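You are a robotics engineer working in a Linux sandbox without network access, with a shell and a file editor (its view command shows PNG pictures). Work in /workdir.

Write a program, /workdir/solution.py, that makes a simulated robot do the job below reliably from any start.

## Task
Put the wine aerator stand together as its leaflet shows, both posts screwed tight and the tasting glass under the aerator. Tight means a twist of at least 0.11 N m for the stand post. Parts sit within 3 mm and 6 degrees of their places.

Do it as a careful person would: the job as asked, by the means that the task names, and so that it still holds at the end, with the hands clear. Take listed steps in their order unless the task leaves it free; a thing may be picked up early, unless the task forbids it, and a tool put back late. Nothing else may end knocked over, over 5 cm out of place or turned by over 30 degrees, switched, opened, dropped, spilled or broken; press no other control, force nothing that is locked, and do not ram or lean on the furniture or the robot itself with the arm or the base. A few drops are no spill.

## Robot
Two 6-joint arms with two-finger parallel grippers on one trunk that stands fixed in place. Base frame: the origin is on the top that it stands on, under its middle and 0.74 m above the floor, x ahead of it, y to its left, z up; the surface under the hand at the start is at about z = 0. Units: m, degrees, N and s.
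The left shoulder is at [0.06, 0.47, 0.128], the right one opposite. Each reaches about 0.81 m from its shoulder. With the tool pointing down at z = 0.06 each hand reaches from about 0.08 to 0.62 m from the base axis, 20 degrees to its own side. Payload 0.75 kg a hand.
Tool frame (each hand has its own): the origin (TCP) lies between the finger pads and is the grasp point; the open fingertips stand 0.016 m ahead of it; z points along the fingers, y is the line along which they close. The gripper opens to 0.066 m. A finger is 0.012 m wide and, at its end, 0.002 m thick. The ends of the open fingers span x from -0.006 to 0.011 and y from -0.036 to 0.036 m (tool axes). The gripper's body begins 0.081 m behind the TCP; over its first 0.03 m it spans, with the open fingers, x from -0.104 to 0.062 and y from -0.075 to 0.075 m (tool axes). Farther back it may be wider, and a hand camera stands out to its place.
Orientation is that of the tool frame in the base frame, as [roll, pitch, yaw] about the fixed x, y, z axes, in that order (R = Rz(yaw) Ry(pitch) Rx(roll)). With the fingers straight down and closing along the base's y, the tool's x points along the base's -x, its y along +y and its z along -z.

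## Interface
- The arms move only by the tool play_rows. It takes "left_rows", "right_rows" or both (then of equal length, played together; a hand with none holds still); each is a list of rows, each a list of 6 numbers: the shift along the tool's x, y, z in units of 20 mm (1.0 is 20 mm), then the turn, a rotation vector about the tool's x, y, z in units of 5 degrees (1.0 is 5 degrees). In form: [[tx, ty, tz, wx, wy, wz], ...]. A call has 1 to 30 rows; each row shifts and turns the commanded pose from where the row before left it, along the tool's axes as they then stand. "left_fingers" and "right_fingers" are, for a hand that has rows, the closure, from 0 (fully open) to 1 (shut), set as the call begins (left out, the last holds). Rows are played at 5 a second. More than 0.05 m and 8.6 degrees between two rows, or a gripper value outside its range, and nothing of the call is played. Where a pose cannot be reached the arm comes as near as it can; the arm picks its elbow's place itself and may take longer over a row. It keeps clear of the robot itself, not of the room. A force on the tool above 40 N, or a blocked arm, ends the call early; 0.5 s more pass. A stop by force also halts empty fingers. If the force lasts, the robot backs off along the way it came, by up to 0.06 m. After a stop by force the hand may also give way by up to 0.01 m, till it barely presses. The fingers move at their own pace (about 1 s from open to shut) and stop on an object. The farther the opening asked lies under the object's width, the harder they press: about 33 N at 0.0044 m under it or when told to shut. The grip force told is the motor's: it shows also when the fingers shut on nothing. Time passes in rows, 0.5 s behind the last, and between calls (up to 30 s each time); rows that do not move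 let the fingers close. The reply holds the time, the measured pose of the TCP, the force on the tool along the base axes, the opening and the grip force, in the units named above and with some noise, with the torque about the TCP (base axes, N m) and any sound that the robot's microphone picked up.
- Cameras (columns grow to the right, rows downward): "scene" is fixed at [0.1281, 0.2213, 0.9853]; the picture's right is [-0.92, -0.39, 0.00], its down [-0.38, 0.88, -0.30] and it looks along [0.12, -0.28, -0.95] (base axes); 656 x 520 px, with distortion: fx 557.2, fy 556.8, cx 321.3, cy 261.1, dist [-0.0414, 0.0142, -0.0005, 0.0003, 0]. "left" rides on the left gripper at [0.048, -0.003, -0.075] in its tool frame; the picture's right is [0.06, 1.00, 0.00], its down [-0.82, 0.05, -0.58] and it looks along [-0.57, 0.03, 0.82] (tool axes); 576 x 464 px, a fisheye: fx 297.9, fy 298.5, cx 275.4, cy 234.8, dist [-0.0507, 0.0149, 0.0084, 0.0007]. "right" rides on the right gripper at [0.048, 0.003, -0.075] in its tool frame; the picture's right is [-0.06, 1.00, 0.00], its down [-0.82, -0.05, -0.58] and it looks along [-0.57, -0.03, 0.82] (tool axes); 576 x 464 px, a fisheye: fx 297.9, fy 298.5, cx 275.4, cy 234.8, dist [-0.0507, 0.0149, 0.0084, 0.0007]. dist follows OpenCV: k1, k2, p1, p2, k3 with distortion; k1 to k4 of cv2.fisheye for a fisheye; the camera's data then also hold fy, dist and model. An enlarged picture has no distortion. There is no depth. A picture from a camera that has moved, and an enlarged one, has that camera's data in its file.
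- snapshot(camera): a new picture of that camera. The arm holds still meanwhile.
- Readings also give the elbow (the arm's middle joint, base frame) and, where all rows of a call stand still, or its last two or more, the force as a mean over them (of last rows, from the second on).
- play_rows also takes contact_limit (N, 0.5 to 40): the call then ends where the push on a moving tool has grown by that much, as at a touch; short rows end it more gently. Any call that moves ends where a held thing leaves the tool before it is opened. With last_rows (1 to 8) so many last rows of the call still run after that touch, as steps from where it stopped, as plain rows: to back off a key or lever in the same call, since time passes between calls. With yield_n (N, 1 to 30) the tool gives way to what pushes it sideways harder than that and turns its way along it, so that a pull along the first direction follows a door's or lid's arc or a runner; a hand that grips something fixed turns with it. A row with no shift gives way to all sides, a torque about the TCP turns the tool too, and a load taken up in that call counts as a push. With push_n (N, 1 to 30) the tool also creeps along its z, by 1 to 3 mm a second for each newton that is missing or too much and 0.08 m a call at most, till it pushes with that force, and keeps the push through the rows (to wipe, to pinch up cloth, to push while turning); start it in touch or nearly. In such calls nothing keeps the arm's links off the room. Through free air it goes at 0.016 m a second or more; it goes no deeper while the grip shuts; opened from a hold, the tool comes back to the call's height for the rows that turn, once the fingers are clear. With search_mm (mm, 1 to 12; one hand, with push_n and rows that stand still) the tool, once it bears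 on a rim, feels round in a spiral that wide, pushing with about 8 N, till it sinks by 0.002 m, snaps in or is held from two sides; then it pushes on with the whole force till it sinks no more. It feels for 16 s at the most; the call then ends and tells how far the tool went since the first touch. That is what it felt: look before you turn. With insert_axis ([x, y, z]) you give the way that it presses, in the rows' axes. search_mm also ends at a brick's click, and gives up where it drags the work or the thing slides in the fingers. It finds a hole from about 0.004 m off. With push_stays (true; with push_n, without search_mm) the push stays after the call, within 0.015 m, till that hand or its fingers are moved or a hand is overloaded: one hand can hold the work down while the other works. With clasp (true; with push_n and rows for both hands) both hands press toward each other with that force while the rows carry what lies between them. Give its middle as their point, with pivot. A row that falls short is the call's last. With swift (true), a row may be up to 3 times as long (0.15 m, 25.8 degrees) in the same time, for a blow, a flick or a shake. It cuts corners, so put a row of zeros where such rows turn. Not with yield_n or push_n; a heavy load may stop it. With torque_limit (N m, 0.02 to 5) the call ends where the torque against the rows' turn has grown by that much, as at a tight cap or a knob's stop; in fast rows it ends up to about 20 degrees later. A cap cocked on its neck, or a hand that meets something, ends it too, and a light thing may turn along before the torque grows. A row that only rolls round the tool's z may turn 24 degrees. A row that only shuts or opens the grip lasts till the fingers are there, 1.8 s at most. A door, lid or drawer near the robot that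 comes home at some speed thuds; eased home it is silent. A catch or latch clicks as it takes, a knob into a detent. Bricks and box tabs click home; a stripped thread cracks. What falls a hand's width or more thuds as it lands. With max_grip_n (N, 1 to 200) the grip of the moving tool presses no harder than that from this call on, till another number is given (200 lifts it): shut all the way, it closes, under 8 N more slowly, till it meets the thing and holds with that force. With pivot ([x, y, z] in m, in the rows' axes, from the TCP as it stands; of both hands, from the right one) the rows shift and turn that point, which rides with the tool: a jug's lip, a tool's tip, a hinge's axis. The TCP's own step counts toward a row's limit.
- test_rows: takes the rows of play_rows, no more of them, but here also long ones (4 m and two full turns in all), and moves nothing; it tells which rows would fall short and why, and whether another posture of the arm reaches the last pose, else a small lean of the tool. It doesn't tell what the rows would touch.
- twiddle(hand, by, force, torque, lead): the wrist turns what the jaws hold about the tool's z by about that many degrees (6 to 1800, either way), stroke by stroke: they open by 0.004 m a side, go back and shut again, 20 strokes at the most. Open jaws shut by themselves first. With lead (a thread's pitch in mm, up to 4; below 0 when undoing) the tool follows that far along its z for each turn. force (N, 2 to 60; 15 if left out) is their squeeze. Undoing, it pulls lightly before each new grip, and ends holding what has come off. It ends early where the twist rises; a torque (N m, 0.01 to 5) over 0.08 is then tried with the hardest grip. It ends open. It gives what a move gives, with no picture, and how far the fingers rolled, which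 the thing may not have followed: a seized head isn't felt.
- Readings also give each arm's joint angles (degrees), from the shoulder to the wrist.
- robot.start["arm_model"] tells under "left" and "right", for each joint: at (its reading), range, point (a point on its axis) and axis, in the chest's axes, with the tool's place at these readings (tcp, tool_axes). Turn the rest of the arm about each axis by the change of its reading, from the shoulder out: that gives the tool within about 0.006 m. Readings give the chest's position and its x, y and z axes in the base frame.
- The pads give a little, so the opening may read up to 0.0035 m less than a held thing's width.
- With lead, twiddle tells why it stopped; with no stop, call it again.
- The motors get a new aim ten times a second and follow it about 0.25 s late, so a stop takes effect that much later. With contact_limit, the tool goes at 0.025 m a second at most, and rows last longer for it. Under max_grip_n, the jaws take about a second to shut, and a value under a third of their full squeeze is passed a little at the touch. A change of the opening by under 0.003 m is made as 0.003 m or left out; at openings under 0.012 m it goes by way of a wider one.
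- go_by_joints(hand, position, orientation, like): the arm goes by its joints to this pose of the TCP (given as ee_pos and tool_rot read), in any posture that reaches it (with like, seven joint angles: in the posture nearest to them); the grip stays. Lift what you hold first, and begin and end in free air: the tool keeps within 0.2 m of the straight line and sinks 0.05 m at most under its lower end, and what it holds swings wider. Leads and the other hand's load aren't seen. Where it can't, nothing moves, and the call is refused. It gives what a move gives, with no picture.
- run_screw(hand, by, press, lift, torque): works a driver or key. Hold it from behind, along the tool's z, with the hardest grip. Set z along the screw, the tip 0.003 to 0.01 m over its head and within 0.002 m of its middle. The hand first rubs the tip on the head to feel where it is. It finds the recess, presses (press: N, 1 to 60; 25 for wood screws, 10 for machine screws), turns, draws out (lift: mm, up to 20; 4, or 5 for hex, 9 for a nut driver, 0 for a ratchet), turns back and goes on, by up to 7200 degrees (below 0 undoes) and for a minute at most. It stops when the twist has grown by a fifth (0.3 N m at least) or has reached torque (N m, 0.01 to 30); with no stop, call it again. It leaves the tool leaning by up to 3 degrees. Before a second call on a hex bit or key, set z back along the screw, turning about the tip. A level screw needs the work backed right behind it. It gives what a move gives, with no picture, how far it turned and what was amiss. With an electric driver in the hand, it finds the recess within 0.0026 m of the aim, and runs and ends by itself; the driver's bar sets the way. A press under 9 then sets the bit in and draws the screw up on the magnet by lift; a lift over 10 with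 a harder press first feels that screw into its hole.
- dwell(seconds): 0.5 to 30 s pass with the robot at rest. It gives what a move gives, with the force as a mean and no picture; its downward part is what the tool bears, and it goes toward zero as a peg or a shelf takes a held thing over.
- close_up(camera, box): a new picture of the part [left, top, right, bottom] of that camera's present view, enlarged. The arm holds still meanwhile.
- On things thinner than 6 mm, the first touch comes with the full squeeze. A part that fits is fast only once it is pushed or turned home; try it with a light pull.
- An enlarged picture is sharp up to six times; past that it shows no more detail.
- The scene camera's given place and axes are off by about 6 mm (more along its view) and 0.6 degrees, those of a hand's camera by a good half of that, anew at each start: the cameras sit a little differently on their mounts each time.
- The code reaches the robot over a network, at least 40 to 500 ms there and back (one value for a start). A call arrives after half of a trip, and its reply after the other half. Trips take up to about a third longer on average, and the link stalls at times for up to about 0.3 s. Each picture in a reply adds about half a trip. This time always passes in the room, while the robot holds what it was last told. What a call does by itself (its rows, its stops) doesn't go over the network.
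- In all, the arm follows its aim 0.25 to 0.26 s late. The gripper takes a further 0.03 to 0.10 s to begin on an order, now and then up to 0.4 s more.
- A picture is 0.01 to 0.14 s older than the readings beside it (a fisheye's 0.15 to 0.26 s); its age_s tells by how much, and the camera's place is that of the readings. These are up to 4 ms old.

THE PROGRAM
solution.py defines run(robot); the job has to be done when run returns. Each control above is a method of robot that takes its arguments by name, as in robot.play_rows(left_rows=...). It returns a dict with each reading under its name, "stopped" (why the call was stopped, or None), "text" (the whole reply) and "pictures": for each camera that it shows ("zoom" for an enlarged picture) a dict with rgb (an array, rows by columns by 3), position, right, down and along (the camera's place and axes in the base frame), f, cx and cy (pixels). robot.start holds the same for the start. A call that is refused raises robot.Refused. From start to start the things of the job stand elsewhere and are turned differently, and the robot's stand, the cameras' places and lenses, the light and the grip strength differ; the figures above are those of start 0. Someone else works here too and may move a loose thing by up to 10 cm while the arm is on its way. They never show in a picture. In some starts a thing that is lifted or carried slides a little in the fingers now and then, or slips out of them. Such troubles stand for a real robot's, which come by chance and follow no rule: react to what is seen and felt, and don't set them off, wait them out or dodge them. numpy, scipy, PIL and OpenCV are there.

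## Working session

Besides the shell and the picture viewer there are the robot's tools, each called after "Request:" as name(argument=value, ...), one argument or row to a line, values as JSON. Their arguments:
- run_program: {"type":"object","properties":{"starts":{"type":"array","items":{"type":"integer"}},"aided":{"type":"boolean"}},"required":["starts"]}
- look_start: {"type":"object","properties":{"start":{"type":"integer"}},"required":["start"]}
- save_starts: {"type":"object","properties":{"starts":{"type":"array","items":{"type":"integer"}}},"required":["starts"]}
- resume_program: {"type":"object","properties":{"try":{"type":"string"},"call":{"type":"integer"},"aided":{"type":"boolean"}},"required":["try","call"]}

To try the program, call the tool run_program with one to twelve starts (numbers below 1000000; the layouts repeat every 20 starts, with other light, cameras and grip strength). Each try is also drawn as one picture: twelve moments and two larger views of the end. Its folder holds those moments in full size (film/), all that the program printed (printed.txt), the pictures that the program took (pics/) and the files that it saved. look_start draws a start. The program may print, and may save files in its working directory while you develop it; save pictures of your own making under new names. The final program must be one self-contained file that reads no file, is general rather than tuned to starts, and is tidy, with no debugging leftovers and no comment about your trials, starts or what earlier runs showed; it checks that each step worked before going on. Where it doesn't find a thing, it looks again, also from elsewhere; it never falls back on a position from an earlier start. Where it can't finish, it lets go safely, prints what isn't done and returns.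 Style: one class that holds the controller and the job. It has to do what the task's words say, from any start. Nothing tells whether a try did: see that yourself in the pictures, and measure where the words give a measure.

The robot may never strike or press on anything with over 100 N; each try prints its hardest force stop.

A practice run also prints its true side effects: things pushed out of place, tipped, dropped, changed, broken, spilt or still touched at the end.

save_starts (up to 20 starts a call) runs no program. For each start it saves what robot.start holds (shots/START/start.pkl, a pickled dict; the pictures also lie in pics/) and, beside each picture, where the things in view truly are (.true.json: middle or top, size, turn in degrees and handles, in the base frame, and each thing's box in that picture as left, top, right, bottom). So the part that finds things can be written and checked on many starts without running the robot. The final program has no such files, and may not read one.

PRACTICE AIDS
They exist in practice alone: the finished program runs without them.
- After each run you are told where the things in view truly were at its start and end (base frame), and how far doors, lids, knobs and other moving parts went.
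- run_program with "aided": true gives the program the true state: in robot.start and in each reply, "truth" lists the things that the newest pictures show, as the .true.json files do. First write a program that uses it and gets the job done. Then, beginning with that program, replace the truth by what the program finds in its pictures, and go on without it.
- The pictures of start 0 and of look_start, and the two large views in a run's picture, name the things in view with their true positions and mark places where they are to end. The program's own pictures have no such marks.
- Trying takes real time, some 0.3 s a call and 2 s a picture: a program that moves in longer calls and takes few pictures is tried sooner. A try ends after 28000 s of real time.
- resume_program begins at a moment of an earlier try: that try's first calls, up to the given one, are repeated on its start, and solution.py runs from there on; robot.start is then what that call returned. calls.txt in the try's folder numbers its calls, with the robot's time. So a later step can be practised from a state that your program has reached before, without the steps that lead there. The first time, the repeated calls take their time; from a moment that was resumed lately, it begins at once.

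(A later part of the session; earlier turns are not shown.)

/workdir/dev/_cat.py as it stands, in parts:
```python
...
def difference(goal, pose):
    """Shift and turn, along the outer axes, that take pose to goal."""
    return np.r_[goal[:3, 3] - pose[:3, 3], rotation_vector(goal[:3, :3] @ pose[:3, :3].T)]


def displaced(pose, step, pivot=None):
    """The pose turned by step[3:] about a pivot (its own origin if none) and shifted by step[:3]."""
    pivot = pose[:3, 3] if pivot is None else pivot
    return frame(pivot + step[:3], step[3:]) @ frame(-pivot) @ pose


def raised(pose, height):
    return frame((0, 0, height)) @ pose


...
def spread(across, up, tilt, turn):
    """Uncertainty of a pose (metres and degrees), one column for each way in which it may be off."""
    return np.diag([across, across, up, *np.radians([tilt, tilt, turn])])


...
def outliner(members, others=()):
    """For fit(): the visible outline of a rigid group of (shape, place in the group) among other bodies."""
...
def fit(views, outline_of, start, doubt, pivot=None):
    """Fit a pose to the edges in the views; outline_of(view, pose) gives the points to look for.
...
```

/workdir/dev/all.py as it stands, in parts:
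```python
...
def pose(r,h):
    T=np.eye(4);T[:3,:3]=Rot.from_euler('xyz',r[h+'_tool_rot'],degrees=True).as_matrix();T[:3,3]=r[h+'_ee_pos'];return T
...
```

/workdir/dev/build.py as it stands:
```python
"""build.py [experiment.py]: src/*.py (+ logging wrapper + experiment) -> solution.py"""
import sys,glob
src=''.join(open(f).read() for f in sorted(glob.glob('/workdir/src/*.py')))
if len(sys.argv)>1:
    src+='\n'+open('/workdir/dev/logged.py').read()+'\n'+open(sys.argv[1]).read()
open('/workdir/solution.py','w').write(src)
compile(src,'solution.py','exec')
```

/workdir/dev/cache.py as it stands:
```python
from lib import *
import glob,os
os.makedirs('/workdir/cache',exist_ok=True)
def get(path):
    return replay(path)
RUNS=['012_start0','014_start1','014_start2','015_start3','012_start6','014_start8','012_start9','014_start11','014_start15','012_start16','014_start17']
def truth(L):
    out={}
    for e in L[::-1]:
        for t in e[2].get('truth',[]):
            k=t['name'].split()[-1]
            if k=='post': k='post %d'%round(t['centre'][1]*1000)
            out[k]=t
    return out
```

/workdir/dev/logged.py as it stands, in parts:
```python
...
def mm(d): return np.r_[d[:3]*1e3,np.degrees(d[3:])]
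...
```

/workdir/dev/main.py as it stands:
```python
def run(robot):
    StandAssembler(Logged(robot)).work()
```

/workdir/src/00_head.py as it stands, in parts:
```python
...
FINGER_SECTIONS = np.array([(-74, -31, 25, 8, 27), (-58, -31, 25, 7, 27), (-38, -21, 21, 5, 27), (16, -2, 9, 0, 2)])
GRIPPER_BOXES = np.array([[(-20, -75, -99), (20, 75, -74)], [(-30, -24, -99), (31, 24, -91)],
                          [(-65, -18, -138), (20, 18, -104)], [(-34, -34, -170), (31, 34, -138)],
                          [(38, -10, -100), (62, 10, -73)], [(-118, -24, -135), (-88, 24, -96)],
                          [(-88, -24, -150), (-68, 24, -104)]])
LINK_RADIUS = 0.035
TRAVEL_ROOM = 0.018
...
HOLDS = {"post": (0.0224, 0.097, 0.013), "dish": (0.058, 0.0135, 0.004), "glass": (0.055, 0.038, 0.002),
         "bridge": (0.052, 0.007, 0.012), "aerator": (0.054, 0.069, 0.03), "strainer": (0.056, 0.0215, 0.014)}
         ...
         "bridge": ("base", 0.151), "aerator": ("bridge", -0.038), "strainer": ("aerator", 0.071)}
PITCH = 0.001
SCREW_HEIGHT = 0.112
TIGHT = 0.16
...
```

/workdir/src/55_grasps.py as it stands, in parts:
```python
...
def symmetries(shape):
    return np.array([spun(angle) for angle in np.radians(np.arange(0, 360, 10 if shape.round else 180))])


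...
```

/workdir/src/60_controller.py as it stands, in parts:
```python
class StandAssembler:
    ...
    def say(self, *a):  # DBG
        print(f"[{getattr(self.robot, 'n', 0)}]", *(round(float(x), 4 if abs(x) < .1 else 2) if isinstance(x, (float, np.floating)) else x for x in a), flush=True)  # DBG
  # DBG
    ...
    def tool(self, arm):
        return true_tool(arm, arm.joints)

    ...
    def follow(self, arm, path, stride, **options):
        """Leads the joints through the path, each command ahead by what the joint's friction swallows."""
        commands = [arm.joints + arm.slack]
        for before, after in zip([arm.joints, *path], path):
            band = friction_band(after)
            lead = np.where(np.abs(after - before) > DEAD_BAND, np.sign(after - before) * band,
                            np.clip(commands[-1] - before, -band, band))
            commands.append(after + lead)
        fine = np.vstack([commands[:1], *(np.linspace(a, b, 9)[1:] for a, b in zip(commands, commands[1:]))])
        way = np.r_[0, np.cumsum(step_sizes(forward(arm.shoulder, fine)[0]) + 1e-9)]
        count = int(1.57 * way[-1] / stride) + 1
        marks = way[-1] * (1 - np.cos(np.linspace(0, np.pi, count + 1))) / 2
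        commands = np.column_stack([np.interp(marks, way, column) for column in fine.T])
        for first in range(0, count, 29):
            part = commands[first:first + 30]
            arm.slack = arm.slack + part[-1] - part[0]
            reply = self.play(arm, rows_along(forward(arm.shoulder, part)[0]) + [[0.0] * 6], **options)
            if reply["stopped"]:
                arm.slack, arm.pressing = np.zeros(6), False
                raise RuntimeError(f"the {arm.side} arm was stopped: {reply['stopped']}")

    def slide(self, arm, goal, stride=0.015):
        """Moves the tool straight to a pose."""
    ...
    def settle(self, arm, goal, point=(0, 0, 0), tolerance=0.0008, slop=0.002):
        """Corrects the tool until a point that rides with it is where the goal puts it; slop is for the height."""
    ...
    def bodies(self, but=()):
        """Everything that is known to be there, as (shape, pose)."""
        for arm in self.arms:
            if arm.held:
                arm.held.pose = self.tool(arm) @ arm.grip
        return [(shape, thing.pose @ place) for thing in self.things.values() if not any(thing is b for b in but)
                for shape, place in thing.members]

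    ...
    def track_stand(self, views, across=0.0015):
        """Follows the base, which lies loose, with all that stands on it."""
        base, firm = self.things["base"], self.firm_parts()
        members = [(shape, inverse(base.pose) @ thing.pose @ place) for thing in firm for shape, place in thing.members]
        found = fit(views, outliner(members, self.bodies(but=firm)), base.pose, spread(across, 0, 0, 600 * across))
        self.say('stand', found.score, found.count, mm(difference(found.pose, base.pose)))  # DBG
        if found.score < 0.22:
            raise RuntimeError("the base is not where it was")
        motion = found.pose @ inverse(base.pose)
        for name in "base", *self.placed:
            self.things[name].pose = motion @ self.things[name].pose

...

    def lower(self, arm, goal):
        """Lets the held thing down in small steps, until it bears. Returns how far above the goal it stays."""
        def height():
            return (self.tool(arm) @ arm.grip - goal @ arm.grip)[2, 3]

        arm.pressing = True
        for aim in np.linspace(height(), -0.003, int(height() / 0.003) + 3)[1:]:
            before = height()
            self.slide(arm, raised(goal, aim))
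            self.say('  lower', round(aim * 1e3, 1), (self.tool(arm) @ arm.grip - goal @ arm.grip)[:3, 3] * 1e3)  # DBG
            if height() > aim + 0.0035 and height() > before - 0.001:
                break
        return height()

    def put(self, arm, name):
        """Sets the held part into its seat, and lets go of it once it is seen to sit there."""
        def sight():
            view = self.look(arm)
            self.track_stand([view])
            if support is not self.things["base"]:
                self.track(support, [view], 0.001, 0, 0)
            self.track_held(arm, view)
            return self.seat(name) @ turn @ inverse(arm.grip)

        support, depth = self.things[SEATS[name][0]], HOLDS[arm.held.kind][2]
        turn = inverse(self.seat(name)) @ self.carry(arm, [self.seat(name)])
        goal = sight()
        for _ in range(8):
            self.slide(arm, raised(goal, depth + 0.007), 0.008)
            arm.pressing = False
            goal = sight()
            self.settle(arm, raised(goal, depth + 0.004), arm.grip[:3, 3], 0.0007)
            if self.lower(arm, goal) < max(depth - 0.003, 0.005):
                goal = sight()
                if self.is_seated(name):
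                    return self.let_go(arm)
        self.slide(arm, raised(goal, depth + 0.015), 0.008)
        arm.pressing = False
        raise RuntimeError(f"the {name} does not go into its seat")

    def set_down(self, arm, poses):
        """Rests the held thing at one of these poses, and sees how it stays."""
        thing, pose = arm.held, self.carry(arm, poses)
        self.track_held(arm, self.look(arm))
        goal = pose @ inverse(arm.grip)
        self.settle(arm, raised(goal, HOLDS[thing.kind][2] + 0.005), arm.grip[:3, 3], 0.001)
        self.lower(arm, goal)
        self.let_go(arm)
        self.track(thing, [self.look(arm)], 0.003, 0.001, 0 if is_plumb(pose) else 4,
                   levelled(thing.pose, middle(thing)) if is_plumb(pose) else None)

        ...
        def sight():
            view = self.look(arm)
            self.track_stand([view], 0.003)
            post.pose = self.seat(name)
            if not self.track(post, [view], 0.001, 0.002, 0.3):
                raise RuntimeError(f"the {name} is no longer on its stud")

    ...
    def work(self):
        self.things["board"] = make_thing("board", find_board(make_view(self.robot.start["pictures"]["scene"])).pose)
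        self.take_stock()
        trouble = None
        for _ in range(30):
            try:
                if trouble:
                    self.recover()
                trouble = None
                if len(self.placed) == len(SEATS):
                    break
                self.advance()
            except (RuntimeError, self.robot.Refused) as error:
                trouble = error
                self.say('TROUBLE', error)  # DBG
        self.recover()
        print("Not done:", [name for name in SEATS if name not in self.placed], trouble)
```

View /workdir/v/a.png

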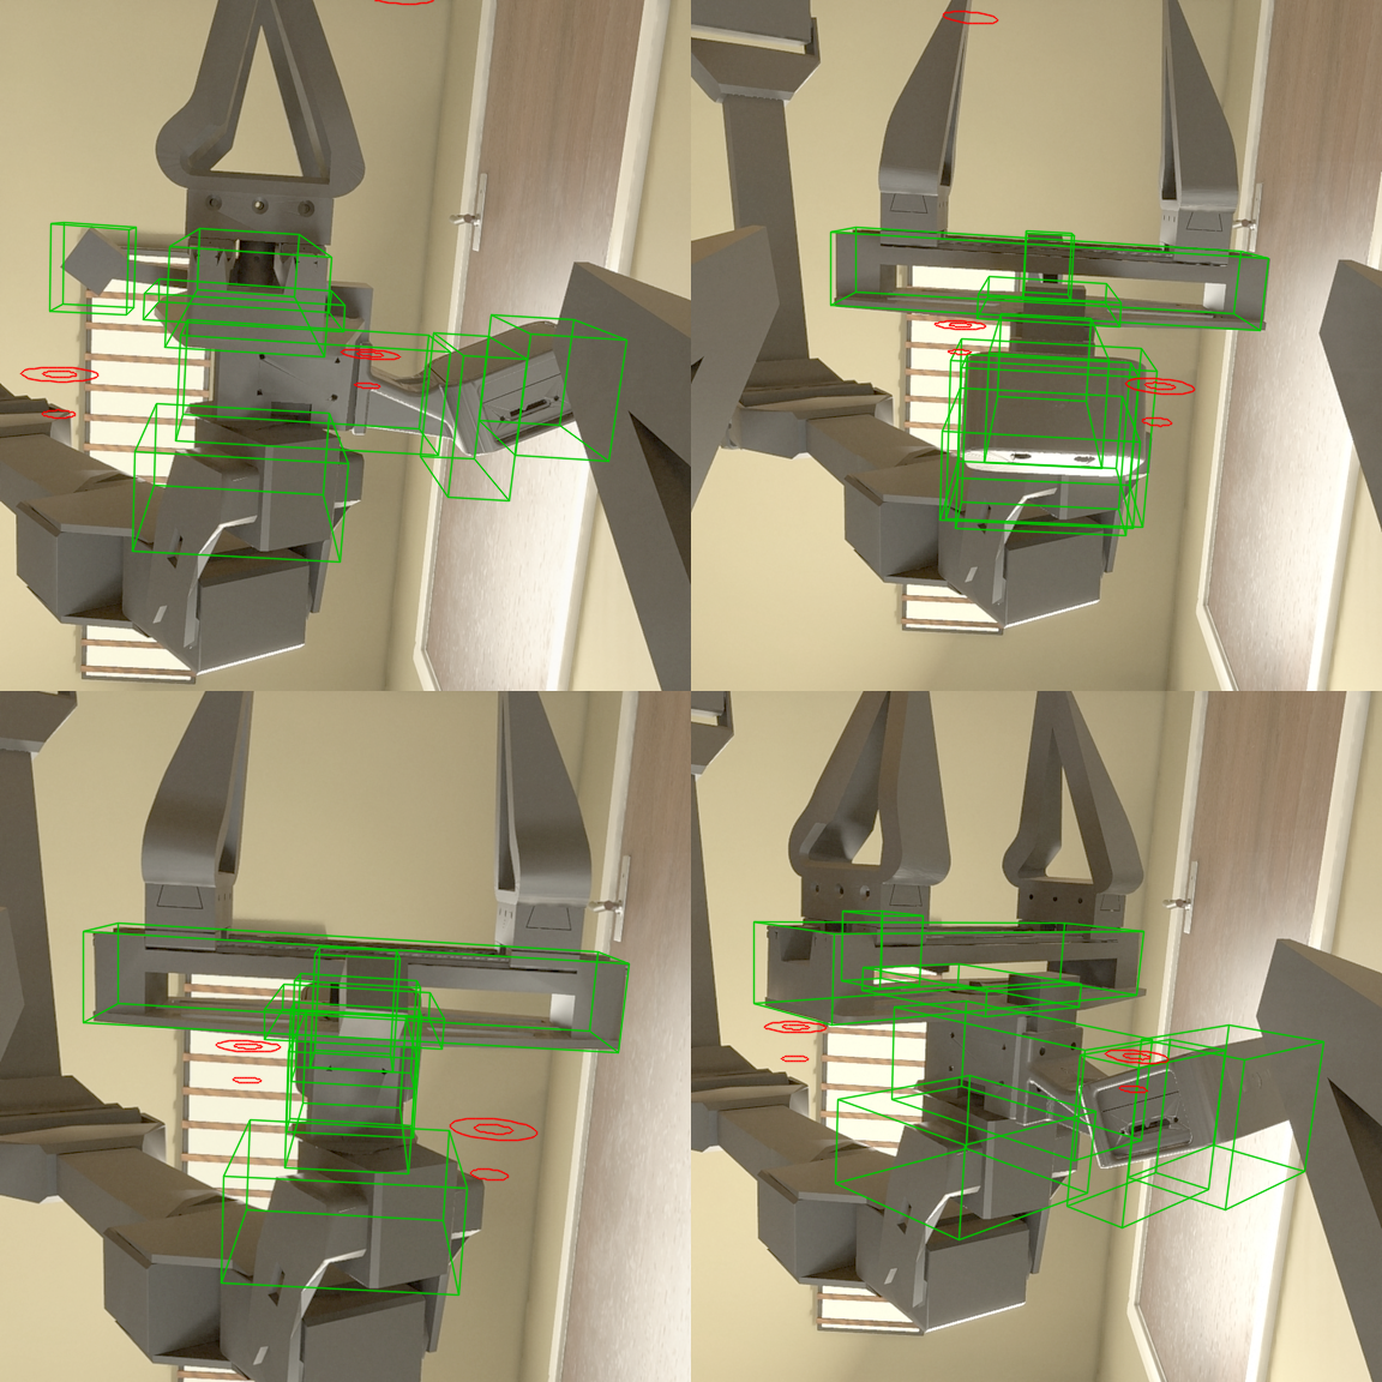

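```bash
cd /workdir; python3 - <<'E'
s=open('src/00_head.py').read()
a=s.index('GRIPPER_BOXES');b=s.index('LINK_RADIUS')
s=s[:a]+'''GRIPPER_BOXES = np.array([[(-20, -75, -99), (20, 75, -74)], [(-30, -24, -99), (31, 24, -91)],
                          [(-34, -18, -138), (20, 18, -99)], [(-34, -34, -170), (31, 34, -138)],
                          [(38, -10, -100), (62, 10, -73)], [(-68, -15, -138), (-34, 15, -108)],
                          [(-88, -24, -150), (-68, 24, -104)], [(-118, -24, -135), (-88, 24, -96)]])
'''+s[b:]
open('src/00_head.py','w').write(s)
s=open('src/55_grasps.py').read()
s=s.replace("np.arange(0, 360, 10 if shape.round else 180)","np.arange(0, 360, 5 if shape.round else 180)")
open('src/55_grasps.py','w').write(s)
E
cd dev; export OMP_NUM_THREADS=1; python3 t11.py 1 > /tmp/o1 & python3 t11.py 0; wait; cat /tmp/o1; cd ..; python3 dev/build.py dev/main.py
```

```text
 0 8s fir L 20 0.1 | sec L  0 0.0 | dis L  0 0.7 | gla R  0 0.2 | bri R 10 0.1 | aer R 30 0.6 | str R 20 0.9
 2 10s fir L 20 0.1 | sec L  0 0.0 | dis L  0 0.7 | gla L  0 0.2 | bri R 10 0.1 | aer R 20 0.1 | str R 20 0.8
 4 9s fir L 30 0.2 | sec L 10 0.0 | dis NONE [0.   0.27] [ inf 0.67] | gla L 50 1.7 | bri R  0 0.0 | aer R 10 0.1 | str R 10 0.8
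 6 9s fir L 30 0.2 | sec L 10 0.0 | dis R  0 0.7 | gla R  0 0.2 | bri R  0 0.0 | aer R 10 0.1 | str R 10 0.8
 8 10s fir L 20 0.1 | sec L  0 0.0 | dis L  0 0.7 | gla L  0 0.2 | bri R 10 0.1 | aer L 20 0.2 | str R 20 0.9
10 9s fir L 30 0.2 | sec L 10 0.0 | dis NONE [0.   0.04] [ inf 0.67] | gla R  0 0.2 | bri R  0 0.0 | aer R 10 0.1 | str R 10 0.8
12 9s fir L 30 0.2 | sec L 10 0.0 | dis NONE [0.   0.08] [ inf 0.67] | gla NONE [0.   0.34] [ inf 0.21] | bri R  0 0.0 | aer R 10 0.1 | str R 10 0.8
14 10s fir L 20 0.1 | sec L  0 0.0 | dis R  0 0.7 | gla L  0 0.2 | bri R 10 0.1 | aer R 20 0.2 | str L 20 0.8
16 9s fir L 20 0.1 | sec L  0 0.0 | dis L  0 0.7 | gla NONE [0.39 0.36] [0.21 0.21] | bri R 10 0.1 | aer L 20 0.1 | str R 10 0.8
18 9s fir L 20 0.1 | sec L  0 0.0 | dis L  0 0.7 | gla L  0 0.2 | bri R 10 0.1 | aer R 20 0.2 | str R 20 0.9
 1 9s fir L 20 0.1 | sec L  0 0.0 | dis R  0 0.7 | gla L 60 1.3 | bri R 10 0.1 | aer L 20 0.2 | str R 20 0.9
 3 10s fir L 20 0.1 | sec L  0 0.0 | dis L  0 0.7 | gla L  0 0.2 | bri R 10 0.1 | aer L 20 0.2 | str R 20 0.9
 5 10s fir L 20 0.1 | sec L  0 0.0 | dis L  0 0.7 | gla L  0 0.2 | bri R 10 0.1 | aer L 20 0.2 | str R 20 0.9
 7 9s fir L 20 0.1 | sec L  0 0.0 | dis L  0 0.7 | gla L  0 0.2 | bri R 10 0.1 | aer R 20 0.2 | str R 20 0.9
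 9 9s fir L 20 0.1 | sec L  0 0.0 | dis R 50 2.3 | gla L  0 0.2 | bri R 10 0.1 | aer R 20 0.2 | str R 10 0.8
11 9s fir L 20 0.1 | sec L  0 0.0 | dis L  0 0.7 | gla R  0 0.2 | bri R 10 0.1 | aer R 20 0.2 | str R 20 0.9
13 9s fir L 20 0.1 | sec L  0 0.0 | dis L  0 0.7 | gla L  0 0.2 | bri R 10 0.1 | aer R 20 0.2 | str R 20 0.9
15 9s fir L 10 0.0 | sec L  0 0.0 | dis L  0 0.7 | gla L  0 0.2 | bri R 20 0.3 | aer R 30 0.4 | str R 30 1.1
17 9s fir L 20 0.1 | sec L  0 0.0 | dis R  0 0.7 | gla L  0 0.2 | bri R 10 0.1 | aer R 20 0.3 | str R 20 0.9
19 9s fir L 20 0.1 | sec L  0 0.0 | dis L  0 0.7 | gla L  0 0.2 | bri R 10 0.1 | aer R 20 0.2 | str R 20 0.9
```

Request:
run_program(
  starts=[3],
  aided=true,
)

```text
start 3: the program ran to its end; ended at 1206 s after 495 calls; force stops 0; side effects: none; picture: runs/018_start3/film.png
truly, at the start (base frame, m): steel drip dish middle [0.288, 0.186, 0.018], turned 96.0 degrees; stemless tasting glass middle [0.183, 0.145, 0.046], turned 70.0 degrees; oak bridge middle [0.429, -0.23, 0.026], turned -90.0 degrees; wine aerator middle [0.206, -0.009, 0.053], turned -123.0 degrees; sediment strainer middle [0.197, -0.265, 0.023], turned -153.0 degrees; stand post middle [0.414, 0.17, 0.084], turned -90.0 degrees; stand post middle [0.414, 0.255, 0.084], turned -90.0 degrees; slate stand base middle [0.324, 0.0, 0.024], turned -90.0 degrees; aerator stand work board middle [0.344, 0.0, 0.031], turned -90.0 degrees; aerator stand leaflet middle [0.632, -0.084, 0.133], turned -92.0 degrees
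truly, at the end (base frame, m): steel drip dish middle [0.288, 0.186, 0.018], turned 96.0 degrees; stemless tasting glass middle [0.183, 0.145, 0.046], turned 70.0 degrees; oak bridge middle [0.429, -0.23, 0.026], turned -90.0 degrees; wine aerator middle [0.206, -0.009, 0.053], turned -123.0 degrees; sediment strainer middle [0.197, -0.265, 0.023], turned -153.0 degrees; stand post middle [0.414, 0.17, 0.084], turned -90.0 degrees; stand post middle [0.34, -0.053, 0.1], turned -119.0 degrees; sealed tea tin middle [0.154, 0.645, 0.011], turned -90.0 degrees
 0.11]
[381] TROUBLE the base is not where it was
[386] SEAT first post [-0.65  0.85  0.36] 0.0061 -0.0
[386] SEAT first post [-0.65  0.85  0.36] 0.0061 -0.0
[391] stand 0.038 216 [ 1.35  1.44  0.    0.   -0.    0.24]
[391] TROUBLE the base is not where it was
[396] SEAT first post [-0.65  0.85  0.36] 0.0061 -0.0
[396] SEAT first post [-0.65  0.85  0.36] 0.0061 -0.0
[401] stand 0.0319 213 [ 0.7  -0.7   0.    0.    0.    0.09]
[401] TROUBLE the base is not where it was
[406] SEAT first post [-0.65  0.85  0.36] 0.0061 -0.0
[406] SEAT first post [-0.65  0.85  0.36] 0.0061 -0.0
[411] stand 0.0313 220 [ 1.31 -1.47  0.    0.    0.   -0.02]
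[411] TROUBLE the base is not where it was
[416] SEAT first post [-0.65  0.85  0.36] 0.0061 -0.0
[416] SEAT first post [-0.65  0.85  0.36] 0.0061 -0.0
[421] stand 0.0316 223 [ 1.96 -1.76  0.    0.    0.   -0.03]
[421] TROUBLE the base is not where it was
[426] SEAT first post [-0.65  0.85  0.36] 0.0061 -0.0
[426] SEAT first post [-0.65  0.85  0.36] 0.0061 -0.0
[431] stand 0.0335 227 [ 3.13 -1.81  0.   -0.    0.    0.66]
[431] TROUBLE the base is not where it was
[436] SEAT first post [-0.65  0.85  0.36] 0.0061 -0.0
[436] SEAT first post [-0.65  0.85  0.36] 0.0061 -0.0
[441] stand 0.0334 219 [ 2.97  2.62  0.   -0.   -0.   -1.06]
[441] TROUBLE the base is not where it was
[446] SEAT first post [-0.65  0.85  0.36] 0.0061 -0.0
[446] SEAT first post [-0.65  0.85  0.36] 0.0061 -0.0
[451] stand 0.0322 238 [ 5.26 -0.27  0.   -0.    0.    1.02]
[451] TROUBLE the base is not where it was
[456] SEAT first post [-0.65  0.85  0.36] 0.0061 -0.0
[456] SEAT first post [-0.65  0.85  0.36] 0.0061 -0.0
[461] stand 0.0357 225 [ 3.09 -2.16  0.    0.    0.   -0.24]
[461] TROUBLE the base is not where it was
[466] SEAT first post [-0.65  0.85  0.36] 0.0061 -0.0
[466] SEAT first post [-0.65  0.85  0.36] 0.0061 -0.0
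[471] stand 0.0328 224 [ 3.27 -0.81  0.    0.   -0.   -0.21]
[471] TROUBLE the base is not where it was
[476] SEAT first post [-0.65  0.85  0.36] 0.0061 -0.0
[476] SEAT first post [-0.65  0.85  0.36] 0.0061 -0.0
[481] stand 0.0321 229 [ 3.58  0.59  0.   -0.    0.    0.16]
[481] TROUBLE the base is not where it was
[486] SEAT first post [-0.65  0.85  0.36] 0.0061 -0.0
[486] SEAT first post [-0.65  0.85  0.36] 0.0061 -0.0
[491] stand 0.0325 222 [ 2.73  1.51  0.   -0.   -0.    0.14]
[491] TROUBLE the base is not where it was
Not done: ['first post', 'second post', 'dish', 'glass', 'bridge', 'aerator', 'strainer'] the base is not where it was
```

```bash
cd /workdir; head -c 7000 runs/018_start3/printed.txt
```

```text
[39] track post 0.63 905 [-0.92  0.96  1.07  0.    0.    0.  ]
[39] track post 0.67 1138 [0.16 0.7  0.26 0.   0.   0.  ]
[39] track bridge 0.68 1251 [ 0.01 -0.1  -0.07 -0.    0.    0.1 ]
[39] track dish 0.6 962 [0.23 0.51 0.22 0.   0.   0.  ]
[39] track block 0.71 748 [-0.39 -0.29  0.47 -0.   -0.    0.15]
[39] track glass 0.38 1051 [0.21 0.19 0.35 0.   0.   0.  ]
[39] track aerator 0.67 1184 [-0.06 -0.23 -0.08  0.    0.    0.  ]
[39] track strainer 0.62 985 [-0.61 -0.05  0.2   0.    0.    0.  ]
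[39] track base 0.59 1400 [ 0.1   0.01 -0.26  0.   -0.   -0.04]
[39] SEAT first post [ 90.24 317.19 -16.15] 0.0 0.89
[39] PLAN first post L 20.0 1.59 True
[43] track post 0.59 223 [ 0.47  0.56 -0.01  0.    0.    0.  ]
[52] at grasp [ 0.49 -0.08  0.62 -0.28 -0.11 -0.14]
[53] gap 0.0208
[56] held 1 0.62 172 [-2.67 -0.29  0.53  0.18 -1.95 -0.06]
[59] stand 0.37 115 [ 0.01  0.09  0.   -0.    0.    0.04]
[59] held 1 0.61 172 [ 0.05  0.02 -0.06 -0.02 -0.01  0.01]
[62] stand 0.38 113 [-0.13 -0.18  0.    0.   -0.   -0.04]
[62] held 1 0.62 172 [-0.02  0.03  0.01 -0.02 -0.01  0.01]
[66]   lower 13.9 [-1.48 -1.01 13.78]
[67]   lower 11.0 [-0.74 -2.16 12.43]
[68]   lower 8.2 [-0.55 -2.45 12.4 ]
[71] stand 0.38 114 [ 0.12  0.14  0.   -0.    0.    0.07]
[71] held 1 0.65 175 [ 1.5  -0.06 -0.52  0.03  0.95 -0.01]
[78]   lower 11.4 [-1.7  -0.26 12.35]
[79]   lower 8.6 [-0.05 -3.02 12.52]
[82] stand 0.37 114 [-0.   -0.03  0.    0.   -0.   -0.04]
[82] held 1 0.64 178 [ 1.77 -0.17 -0.65  0.1   1.14 -0.04]
[85]   lower 14.5 [ 1.98 -0.97 16.47]
[86]   lower 11.6 [-0.03  0.13 13.35]
[87]   lower 8.7 [ 0.12  0.24 10.8 ]
[88]   lower 5.8 [-0.03 -0.08  6.13]
[89]   lower 2.8 [0.35 0.12 4.15]
[90]   lower -0.1 [ 0.75 -0.16  4.31]
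[92] stand 0.37 112 [ 0.03 -0.08  0.   -0.    0.    0.07]
[92] held 1 0.65 177 [-0.06 -0.18  0.02  0.11 -0.04 -0.04]
[92] SEAT first post [ 0.3  -0.17  4.21] 0.34 -30.05
[97] stand 0.39 128 [-0.01 -0.08  0.    0.   -0.   -0.1 ]
[97] track post 0.71 225 [ 0.   -0.19 -0.08 -0.13 -0.05 -0.  ]
[97] SEAT first post [ 0.35 -0.11  4.11] 0.38 -29.95
[103] stand 0.34 216 [ 0.07 -0.11  0.    0.   -0.   -0.11]
[103] track post 0.49 226 [-0.67  0.37  3.16 -0.2  -0.04  0.  ]
[112] stand 0.38 229 [ 0.01 -0.02  0.   -0.    0.    0.07]
[112] track post 0.54 221 [-0.44  0.8   3.89 -0.06 -0.06  0.  ]
[126] stroke -0.1 [-0.06 -0.03 -0.03 -0.01  0.02 -0.03  0.    0.    0.02 -0.02]
[132] stand 0.37 238 [ 1.04  0.09  0.   -0.    0.    0.39]
[132] track post 0.52 221 [-0.43  0.87  2.88 -0.11 -0.06  0.  ]
[146] stroke -0.1 [-0.04 -0.03 -0.04  0.   -0.01 -0.03 -0.03 -0.02 -0.03 -0.01]
[152] stand 0.37 236 [-0.03  0.08  0.    0.   -0.   -0.04]
[152] track post 0.52 222 [-0.57  0.86  1.9  -0.07 -0.03 -0.  ]
[166] stroke -0.1 [-0.04 -0.02  0.02 -0.02 -0.04 -0.03 -0.06 -0.03 -0.01 -0.03]
[172] stand 0.36 235 [-0.55 -1.64  0.    0.   -0.   -0.64]
[172] track post 0.56 223 [-0.57  0.72  0.91 -0.02 -0.07  0.  ]
[186] stroke -0.1 [-0.03 -0.03  0.02 -0.03 -0.04 -0.04 -0.2  -0.2  -0.31 -0.31]
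[192] stand 0.37 227 [-0.28 -2.45  0.    0.    0.   -1.94]
[192] track post 0.56 222 [-0.61  0.89  0.36 -0.    0.01 -0.  ]
[201] TROUBLE the right hand was stopped while turning: stopped in row 4 (right hand): the held thing left the tool; the commanded pose is now the measured one
[206] SEAT first post [-0.65  0.85  0.36] 0.0061 -0.0
[206] SEAT first post [-0.65  0.85  0.36] 0.0061 -0.0
[211] stand 0.0239 239 [ 3.85 -1.79  0.   -0.   -0.   -0.26]
[211] TROUBLE the base is not where it was
[216] SEAT first post [-0.65  0.85  0.36] 0.0061 -0.0
[216] SEAT first post [-0.65  0.85  0.36] 0.0061 -0.0
[221] stand 0.0329 225 [ 3.38  0.68  0.    0.    0.   -0.62]
[221] TROUBLE the base is not where it was
[226] SEAT first post [-0.65  0.85  0.36] 0.0061 -0.0
[226] SEAT first post [-0.65  0.85  0.36] 0.0061 -0.0
[231] stand 0.0308 230 [ 3.72 -2.17  0.    0.    0.    0.23]
[231] TROUBLE the base is not where it was
[236] SEAT first post [-0.65  0.85  0.36] 0.0061 -0.0
[236] SEAT first post [-0.65  0.85  0.36] 0.0061 -0.0
[241] stand 0.0294 220 [ 1.19 -0.46  0.    0.    0.    0.07]
[241] TROUBLE the base is not where it was
[246] SEAT first post [-0.65  0.85  0.36] 0.0061 -0.0
[246] SEAT first post [-0.65  0.85  0.36] 0.0061 -0.0
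[251] stand 0.0275 215 [ 0.55  0.12  0.    0.   -0.    0.35]
[251] TROUBLE the base is not where it was
[256] SEAT first post [-0.65  0.85  0.36] 0.0061 -0.0
[256] SEAT first post [-0.65  0.85  0.36] 0.0061 -0.0
[261] stand 0.0321 224 [ 2.75 -0.66  0.    0.    0.    0.42]
[261] TROUBLE the base is not where it was
[266] SEAT first post [-0.65  0.85  0.36] 0.0061 -0.0
[266] SEAT first post [-0.65  0.85  0.36] 0.0061 -0.0
[271] stand 0.0341 222 [ 3.16 -0.53  0.    0.    0.    0.03]
[271] TROUBLE the base is not where it was
[276] SEAT first post [-0.65  0.85  0.36] 0.0061 -0.0
[276] SEAT first post [-0.65  0.85  0.36] 0.0061 -0.0
[281] stand 0.0329 215 [ 1.94  1.44  0.   -0.    0.   -0.03]
[281] TROUBLE the base is not where it was
[286] SEAT first post [-0.65  0.85  0.36] 0.0061 -0.0
[286] SEAT first post [-0.65  0.85  0.36] 0.0061 -0.0
[291] stand 0.0332 220 [ 2.31  0.75  0.   -0.    0.    0.04]
[291] TROUBLE the base is not where it was
[296] SEAT first post [-0.65  0.85  0.36] 0.0061 -0.0
[296] SEAT first post [-0.65  0.85  0.36] 0.0061 -0.0
[301] stand 0.0315 226 [ 2.99  0.9   0.   -0.    0.    0.05]
[301] TROUBLE the base is not where it was
[306] SEAT first post [-0.65  0.85  0.36] 0.0061 -0.0
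[306] SEAT first post [-0.65  0.85  0.36] 0.0061 -0.0
[311] stand 0.0289 220 [ 1.62 -0.77  0.   -0.    0.    0.46]
[311] TROUBLE the base is not where it was
[316] SEAT first post [-0.65  0.85  0.36] 0.0061 -0.0
[316] SEAT first post [-0.65  0.85  0.36] 0.0061 -0.0
[321] stand 0.0329 229 [ 3.78 -1.04  0.   -0.    0.   -0.38]
[321] TROUBLE the base is not where it was
[326] SEAT first post [-0.65  0.85  0.36] 0.0061 -0.0
[326] SEAT first post [-0.65  0.85  0.36] 0.0061 -0.0
[331] stand 0.0311 222 [ 2.23 -0.69  0.    0.   -0.    0.33]
[331] TROUBLE the base is not where it was
[336] SEAT first post [-0.65  0.85  0.36] 0.0061 -0.0
[336] SEAT first post [-0.65  0.85  0.36] 0.0061 -0.0
[341] stand 0.0325 232 [ 3.97 -0.26  0.    0.   -0.    0.02]
[341] TROUBLE the base is not where it was
[346] SEAT first post [-0.65  0.85  0.36] 0.0061 -0.0
[346] SEAT first post [-0.65  0.85  0.36] 0.0061 -0.0
[351] stand 0.0308 232 [ 3.69 -0.99  0.    0.    0.   -0.22]
[351] TROUBLE the base is not where it was
[356] SEAT first post [-0.65  0.85  0.36] 0.0061 -0.0
[356] SEAT first post [-0.65  0.85  0.36] 0.0061 -0.0
[361] stand 0.0348 224 [3.3  0.82 0.   0.   0.   0.09]
[361] TROUBLE the base is not where it was
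[366] SEAT first post [-0.65  0.85  0.36] 0.0061 -0.0
[366] SEAT first post [-0.65  0.85  0.36] 0.0061 -0.0
[371] stand 0.0283 230 [ 3.3  -0.28  0.   -0.    0.   -0.16]
[371] TROUBLE the base is not where it was
[376] SEAT first post [-0.65  0.85  0.36] 0.0061 -0.0
[376] SEAT first post [-0.65  0.85  0.36] 0.0061 -0.0
[381] sta
```

View /workdir/runs/018_start3/film.png

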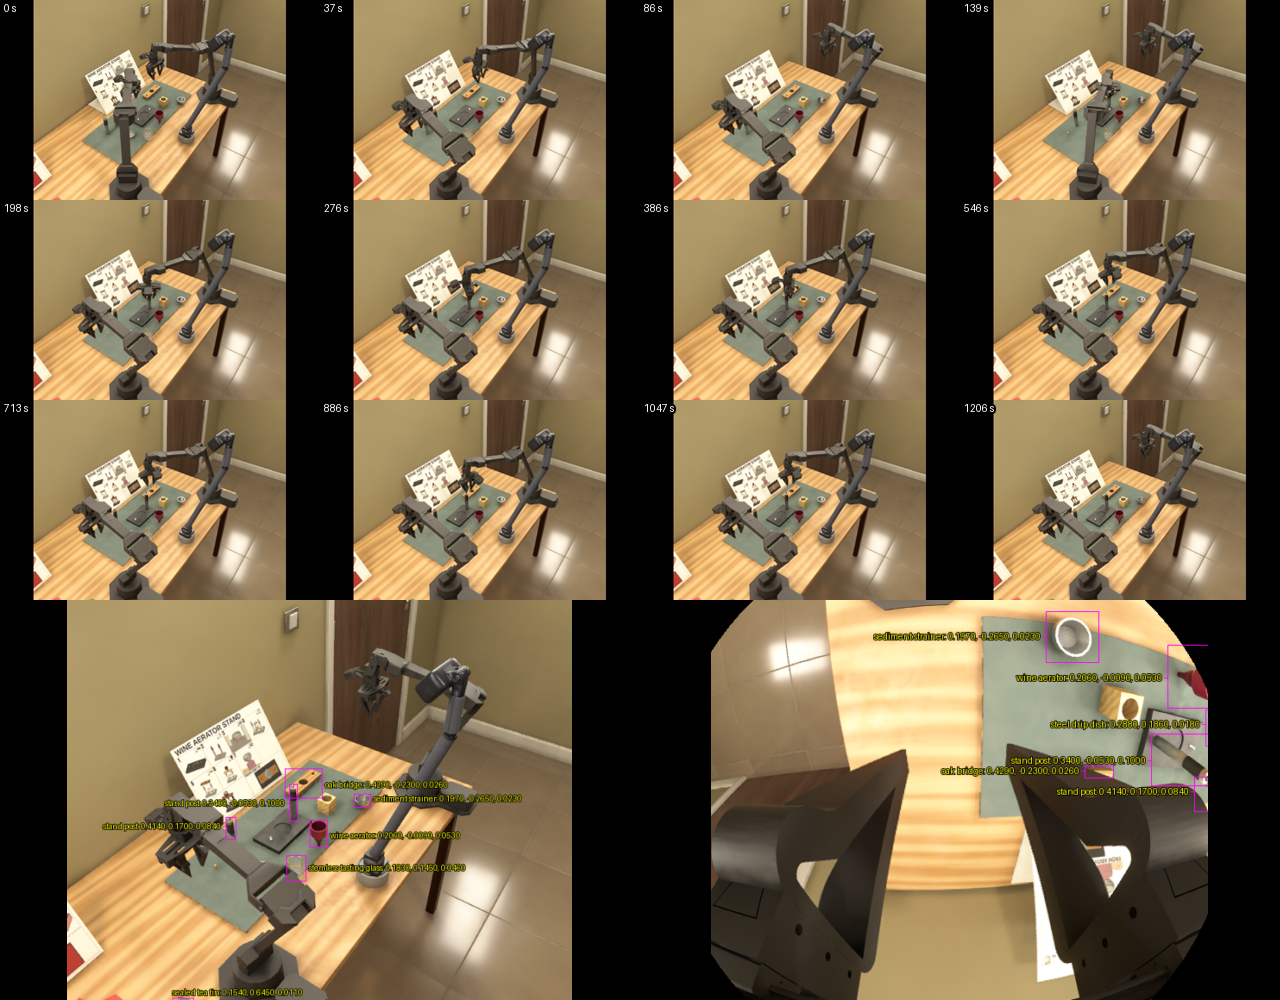

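```bash
cd /workdir
python3 - <<'E'
s=open('src/60_controller.py').read()
def rep(a,b):
    global s
    assert s.count(a)==1,a
    s=s.replace(a,b)
rep('for x in a), flush=True)  # DBG','for x in a), file=open("debug.txt", "a"))  # DBG')
rep('''        found = fit(views, outliner(members, self.bodies(but=firm)), base.pose, spread(across, 0, 0, 600 * across))
        self.say('stand', found.score, found.count, mm(difference(found.pose, base.pose)))  # DBG
        if found.score < 0.22:
            raise RuntimeError("the base is not where it was")
''','''        outline_of = outliner(members, self.bodies(but=firm))
        found = fit(views, outline_of, base.pose, spread(across, 0, 0, 600 * across))
        self.say('stand', found.score, found.count, mm(difference(found.pose, base.pose)))  # DBG
        if found.score < 0.22:
            starts = [displaced(base.pose, np.r_[0, 0, 0, 0, 0, turn], thing.pose[:3, 3])
                      for thing in self.things.values() if np.linalg.norm((thing.pose - base.pose)[:2, 3]) < 0.07
                      for turn in np.radians([0, -10, -20, -30])]
            found = max((fit(views, outline_of, start, spread(0.006, 0, 0, 4)) for start in starts),
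                        key=lambda result: result.score)
            self.say('stand wide', found.score, found.count, mm(difference(found.pose, base.pose)))  # DBG
        if found.score < 0.22:
            raise RuntimeError("the base is not where it was")
''')
rep('''        if reply["stopped"]:
            raise RuntimeError(f"the {arm.side} hand was stopped while turning: {reply['stopped']}")
        return float(np.dot(''','''        if reply["stopped"]:
            arm.slack = np.zeros(6)
            raise RuntimeError(f"the {arm.side} hand was stopped while turning: {reply['stopped']}")
        return -float(np.dot(''')
rep('''    def lower(self, arm, goal):
        """Lets the held thing down in small steps, until it bears. Returns how far above the goal it stays."""
        def height():
            return (self.tool(arm) @ arm.grip - goal @ arm.grip)[2, 3]

        arm.pressing = True
        for aim in np.linspace(height(), -0.003, int(height() / 0.003) + 3)[1:]:
            before = height()
            self.slide(arm, raised(goal, aim))
            self.say('  lower', round(aim * 1e3, 1), (self.tool(arm) @ arm.grip - goal @ arm.grip)[:3, 3] * 1e3)  # DBG
            if height() > aim + 0.0035 and height() > before - 0.001:
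                break
        return height()
''','''    def offset(self, arm, goal):
        """How far the held thing's foot is from where the tool's goal puts it."""
        return (self.tool(arm) @ arm.grip - goal @ arm.grip)[:3, 3]

    def line_up(self, arm, goal, height):
        """Brings the held thing plumb over its goal. It comes down in even steps, so that no joint has to turn back."""
        for _ in range(4):
            for extra in (0.009, 0.006, 0.003, 0):
                self.slide(arm, raised(goal, height + extra))
                self.say('  line', self.offset(arm, goal) * 1e3)  # DBG
            if np.hypot(*self.offset(arm, goal)[:2]) < 0.0008:
                return

    def lower(self, arm, goal):
        """Lets the held thing down in small steps, until it bears. Returns how far above the goal it stays."""
        height = self.offset(arm, goal)[2]
        arm.pressing = True
        for aim in np.linspace(height, -0.003, int(height / 0.003) + 3)[1:]:
            self.slide(arm, raised(goal, aim))
            before, height = height, self.offset(arm, goal)[2]
            self.say('  lower', round(aim * 1e3, 1), self.offset(arm, goal) * 1e3)  # DBG
            if height > aim + 0.0035 and height > before - 0.001:
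                break
        return height
''')
rep('''            self.slide(arm, raised(goal, depth + 0.007), 0.008)
            arm.pressing = False
            goal = sight()
            self.settle(arm, raised(goal, depth + 0.004), arm.grip[:3, 3], 0.0007)
''','''            self.slide(arm, raised(goal, depth + 0.012), 0.008)
            arm.pressing = False
            goal = sight()
            self.line_up(arm, goal, depth + 0.002)
''')
rep('''        self.settle(arm, raised(goal, HOLDS[thing.kind][2] + 0.005), arm.grip[:3, 3], 0.001)
''','''        self.settle(arm, raised(goal, HOLDS[thing.kind][2] + 0.005), arm.grip[:3, 3], 0.0015)
''')
rep('for _ in range(30):','for _ in range(14):')
open('src/60_controller.py','w').write(s)
s=open('src/00_head.py').read()
rep('PITCH = 0.001\n','PITCH = 0.00125\n')
open('src/00_head.py','w').write(s)
E
python3 dev/build.py dev/main.py
```

```text
(no output)
```

Request:
run_program(
  starts=[3,5,6,4],
  aided=true,
)

```text
start 3: the program crashed; ended at 1059 s after 571 calls; force stops 0; side effects: aerator bridge is still touched; picture: runs/019_start3/film.png
truly, at the start (base frame, m): steel drip dish middle [0.288, 0.186, 0.018], turned 96.0 degrees; stemless tasting glass middle [0.183, 0.145, 0.046], turned 70.0 degrees; oak bridge middle [0.429, -0.23, 0.026], turned -90.0 degrees; wine aerator middle [0.206, -0.009, 0.053], turned -123.0 degrees; sediment strainer middle [0.197, -0.265, 0.023], turned -153.0 degrees; stand post middle [0.414, 0.17, 0.084], turned -90.0 degrees; stand post middle [0.414, 0.255, 0.084], turned -90.0 degrees; slate stand base middle [0.324, 0.0, 0.024], turned -90.0 degrees; aerator stand work board middle [0.344, 0.0, 0.031], turned -90.0 degrees; aerator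 stand leaflet middle [0.632, -0.084, 0.133], turned -92.0 degrees
truly, at the end (base frame, m): steel drip dish middle [0.322, 0.0, 0.029], turned -8.0 degrees; stemless tasting glass middle [0.323, 0.0, 0.061], turned 66.0 degrees; oak bridge middle [0.321, 0.0, 0.249], turned -132.0 degrees; wine aerator middle [0.206, -0.009, 0.053], turned -123.0 degrees; sediment strainer middle [0.197, -0.265, 0.023], turned -153.0 degrees; stand post middle [0.323, 0.062, 0.1], turned -149.0 degrees; stand post middle [0.32, -0.062, 0.1], turned -125.0 degrees; slate stand base middle [0.321, 0.0, 0.024], turned -91.0 degrees; aerator stand work board middle [0.344, 0.0, 0.031], turned -90.0 degrees; sealed tea tin middle [0.154, 0.645, 0.011], turned -90.0 degrees; aerator stand leaflet middle [0.632, -0.084, 0.133], turned -92.0 degrees
Traceback (most recent call last):
  File "solution.py", line 1600, in run
    StandAssembler(Logged(robot)).work()
    ~~~~~~~~~~~~~~~~~~~~~~~~~~~~~~~~~~^^
  File "solution.py", line 1566, in work
    self.recover()
    ~~~~~~~~~~~~^^
  File "solution.py", line 1541, in recover
    self.set_down(arm, self.resting_places(arm.held))
    ~~~~~~~~~~~~~^^^^^^^^^^^^^^^^^^^^^^^^^^^^^^^^^^^^
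  File "solution.py", line 1404, in set_down
    thing, pose = arm.held, self.carry(arm, poses)
                            ~~~~~~~~~~^^^^^^^^^^^^
  File "solution.py", line 1346, in carry
    raise RuntimeError(f"the {thing.kind} cannot be set down the way it is held")
RuntimeError: the bridge cannot be set down the way it is held

start 5: the program ran to its end; ended at 1296 s after 671 calls; force stops 1, the hardest at 46 N; side effects: none; picture: runs/019_start5/film.png
truly, at the start (base frame, m): steel drip dish middle [0.186, 0.228, 0.018], turned 7.0 degrees; stemless tasting glass middle [0.279, 0.176, 0.046], turned -130.0 degrees; oak bridge middle [0.429, -0.23, 0.026], turned -90.0 degrees; wine aerator middle [0.193, 0.115, 0.053], turned -173.0 degrees; sediment strainer middle [0.245, -0.25, 0.023], turned 16.0 degrees; stand post middle [0.414, 0.17, 0.084], turned -90.0 degrees; stand post middle [0.414, 0.255, 0.084], turned -90.0 degrees; slate stand base middle [0.324, 0.0, 0.024], turned -90.0 degrees; aerator stand work board middle [0.344, 0.0, 0.031], turned -90.0 degrees; aerator stand leaflet middle [0.632, -0.012, 0.133], turned -89.0 degrees
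truly, at the end (base frame, m): steel drip dish middle [0.317, -0.008, 0.029], turned 9.0 degrees; stemless tasting glass middle [0.213, 0.009, 0.046], turned -150.0 degrees; oak bridge middle [0.429, -0.23, 0.026], turned -90.0 degrees; wine aerator middle [0.193, 0.115, 0.053], turned -173.0 degrees; sediment strainer middle [0.245, -0.25, 0.023], turned 16.0 degrees; stand post middle [0.321, -0.07, 0.1], turned -121.0 degrees; stand post middle [0.311, 0.054, 0.1], turned -135.0 degrees; sealed tea tin middle [0.154, 0.645, 0.011], turned -90.0 degrees; chocolate carton middle [0.034, 0.645, 0.01], turned -90.0 degrees
Not done: ['glass', 'bridge', 'aerator', 'strainer'] the right arm has no free way

start 6: the program crashed; ended at 766 s after 452 calls; force stops 0; side effects: aerator bridge is still touched; picture: runs/019_start6/film.png
truly, at the start (base frame, m): steel drip dish middle [0.216, -0.126, 0.018], turned 126.0 degrees; stemless tasting glass middle [0.22, 0.02, 0.046], turned 84.0 degrees; oak bridge middle [0.429, -0.28, 0.026], turned -90.0 degrees; wine aerator middle [0.196, -0.34, 0.053], turned 131.0 degrees; sediment strainer middle [0.234, -0.251, 0.023], turned 2.0 degrees; stand post middle [0.414, 0.12, 0.084], turned -90.0 degrees; stand post middle [0.414, 0.205, 0.084], turned -90.0 degrees; tasting box leaflet middle [0.552, 0.81, 0.133], turned -90.0 degrees; sealed tea tin middle [0.154, 0.595, 0.011], turned -90.0 degrees; slate stand base middle [0.324, -0.05, 0.024], turned -90.0 degrees; aerator stand work board middle [0.344, -0.05, 0.031], turned -90.0 degrees
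truly, at the end (base frame, m): steel drip dish middle [0.321, -0.052, 0.029], turned 122.0 degrees; stemless tasting glass middle [0.321, -0.051, 0.061], turned 64.0 degrees; oak bridge middle [0.322, -0.05, 0.238], turned -87.0 degrees; wine aerator middle [0.196, -0.34, 0.053], turned 131.0 degrees; sediment strainer middle [0.234, -0.251, 0.023], turned 2.0 degrees; stand post middle [0.321, 0.01, 0.1], turned -105.0 degrees; stand post middle [0.322, -0.114, 0.1], turned -138.0 degrees; slate stand base middle [0.322, -0.052, 0.024], turned -90.0 degrees; aerator stand work board middle [0.344, -0.05, 0.031], turned -90.0 degrees; sealed tea tin middle [0.154, 0.595, 0.011], turned -90.0 degrees; aerator stand leaflet middle [0.636, -0.065, 0.133], turned -91.0 degrees
Traceback (most recent call last):
  File "solution.py", line 1600, in run
    StandAssembler(Logged(robot)).work()
    ~~~~~~~~~~~~~~~~~~~~~~~~~~~~~~~~~~^^
  File "solution.py", line 1566, in work
    self.recover()
    ~~~~~~~~~~~~^^
  File "solution.py", line 1540, in recover
    self.slide(arm, raised(self.tool(arm), 0.015), 0.008)
    ~~~~~~~~~~^^^^^^^^^^^^^^^^^^^^^^^^^^^^^^^^^^^^^^^^^^^
  File "solution.py", line 1026, in slide
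    raise RuntimeError(f"the {arm.side} arm cannot reach far enough")
RuntimeError: the right arm cannot reach far enough

start 4: the program ran to its end; ended at 961 s after 550 calls; force stops 0; side effects: none; picture: runs/019_start4/film.png
truly, at the start (base frame, m): steel drip dish middle [0.186, 0.18, 0.018], turned 21.0 degrees; stemless tasting glass middle [0.234, 0.085, 0.046], turned -170.0 degrees; oak bridge middle [0.429, -0.28, 0.026], turned -90.0 degrees; wine aerator middle [0.216, -0.113, 0.053], turned 51.0 degrees; sediment strainer middle [0.244, -0.33, 0.023], turned -56.0 degrees; stand post middle [0.414, 0.12, 0.084], turned -90.0 degrees; stand post middle [0.414, 0.205, 0.084], turned -90.0 degrees; slate stand base middle [0.324, -0.05, 0.024], turned -90.0 degrees; aerator stand work board middle [0.344, -0.05, 0.031], turned -90.0 degrees; aerator stand leaflet middle [0.63, -0.033, 0.133], turned -88.0 degrees
truly, at the end (base frame, m): steel drip dish middle [0.186, 0.18, 0.018], turned 21.0 degrees; stemless tasting glass middle [0.234, 0.085, 0.046], turned -170.0 degrees; oak bridge middle [0.429, -0.28, 0.026], turned -90.0 degrees; wine aerator middle [0.216, -0.113, 0.053], turned 51.0 degrees; sediment strainer middle [0.244, -0.33, 0.023], turned -56.0 degrees; stand post middle [0.324, 0.013, 0.1], turned -111.0 degrees; stand post middle [0.325, -0.111, 0.1], turned -161.0 degrees; sealed tea tin middle [0.154, 0.595, 0.011], turned -90.0 degrees; chocolate carton middle [0.034, 0.595, 0.01], turned -90.0 degrees
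Not done: ['dish', 'glass', 'bridge', 'aerator', 'strainer'] None
```

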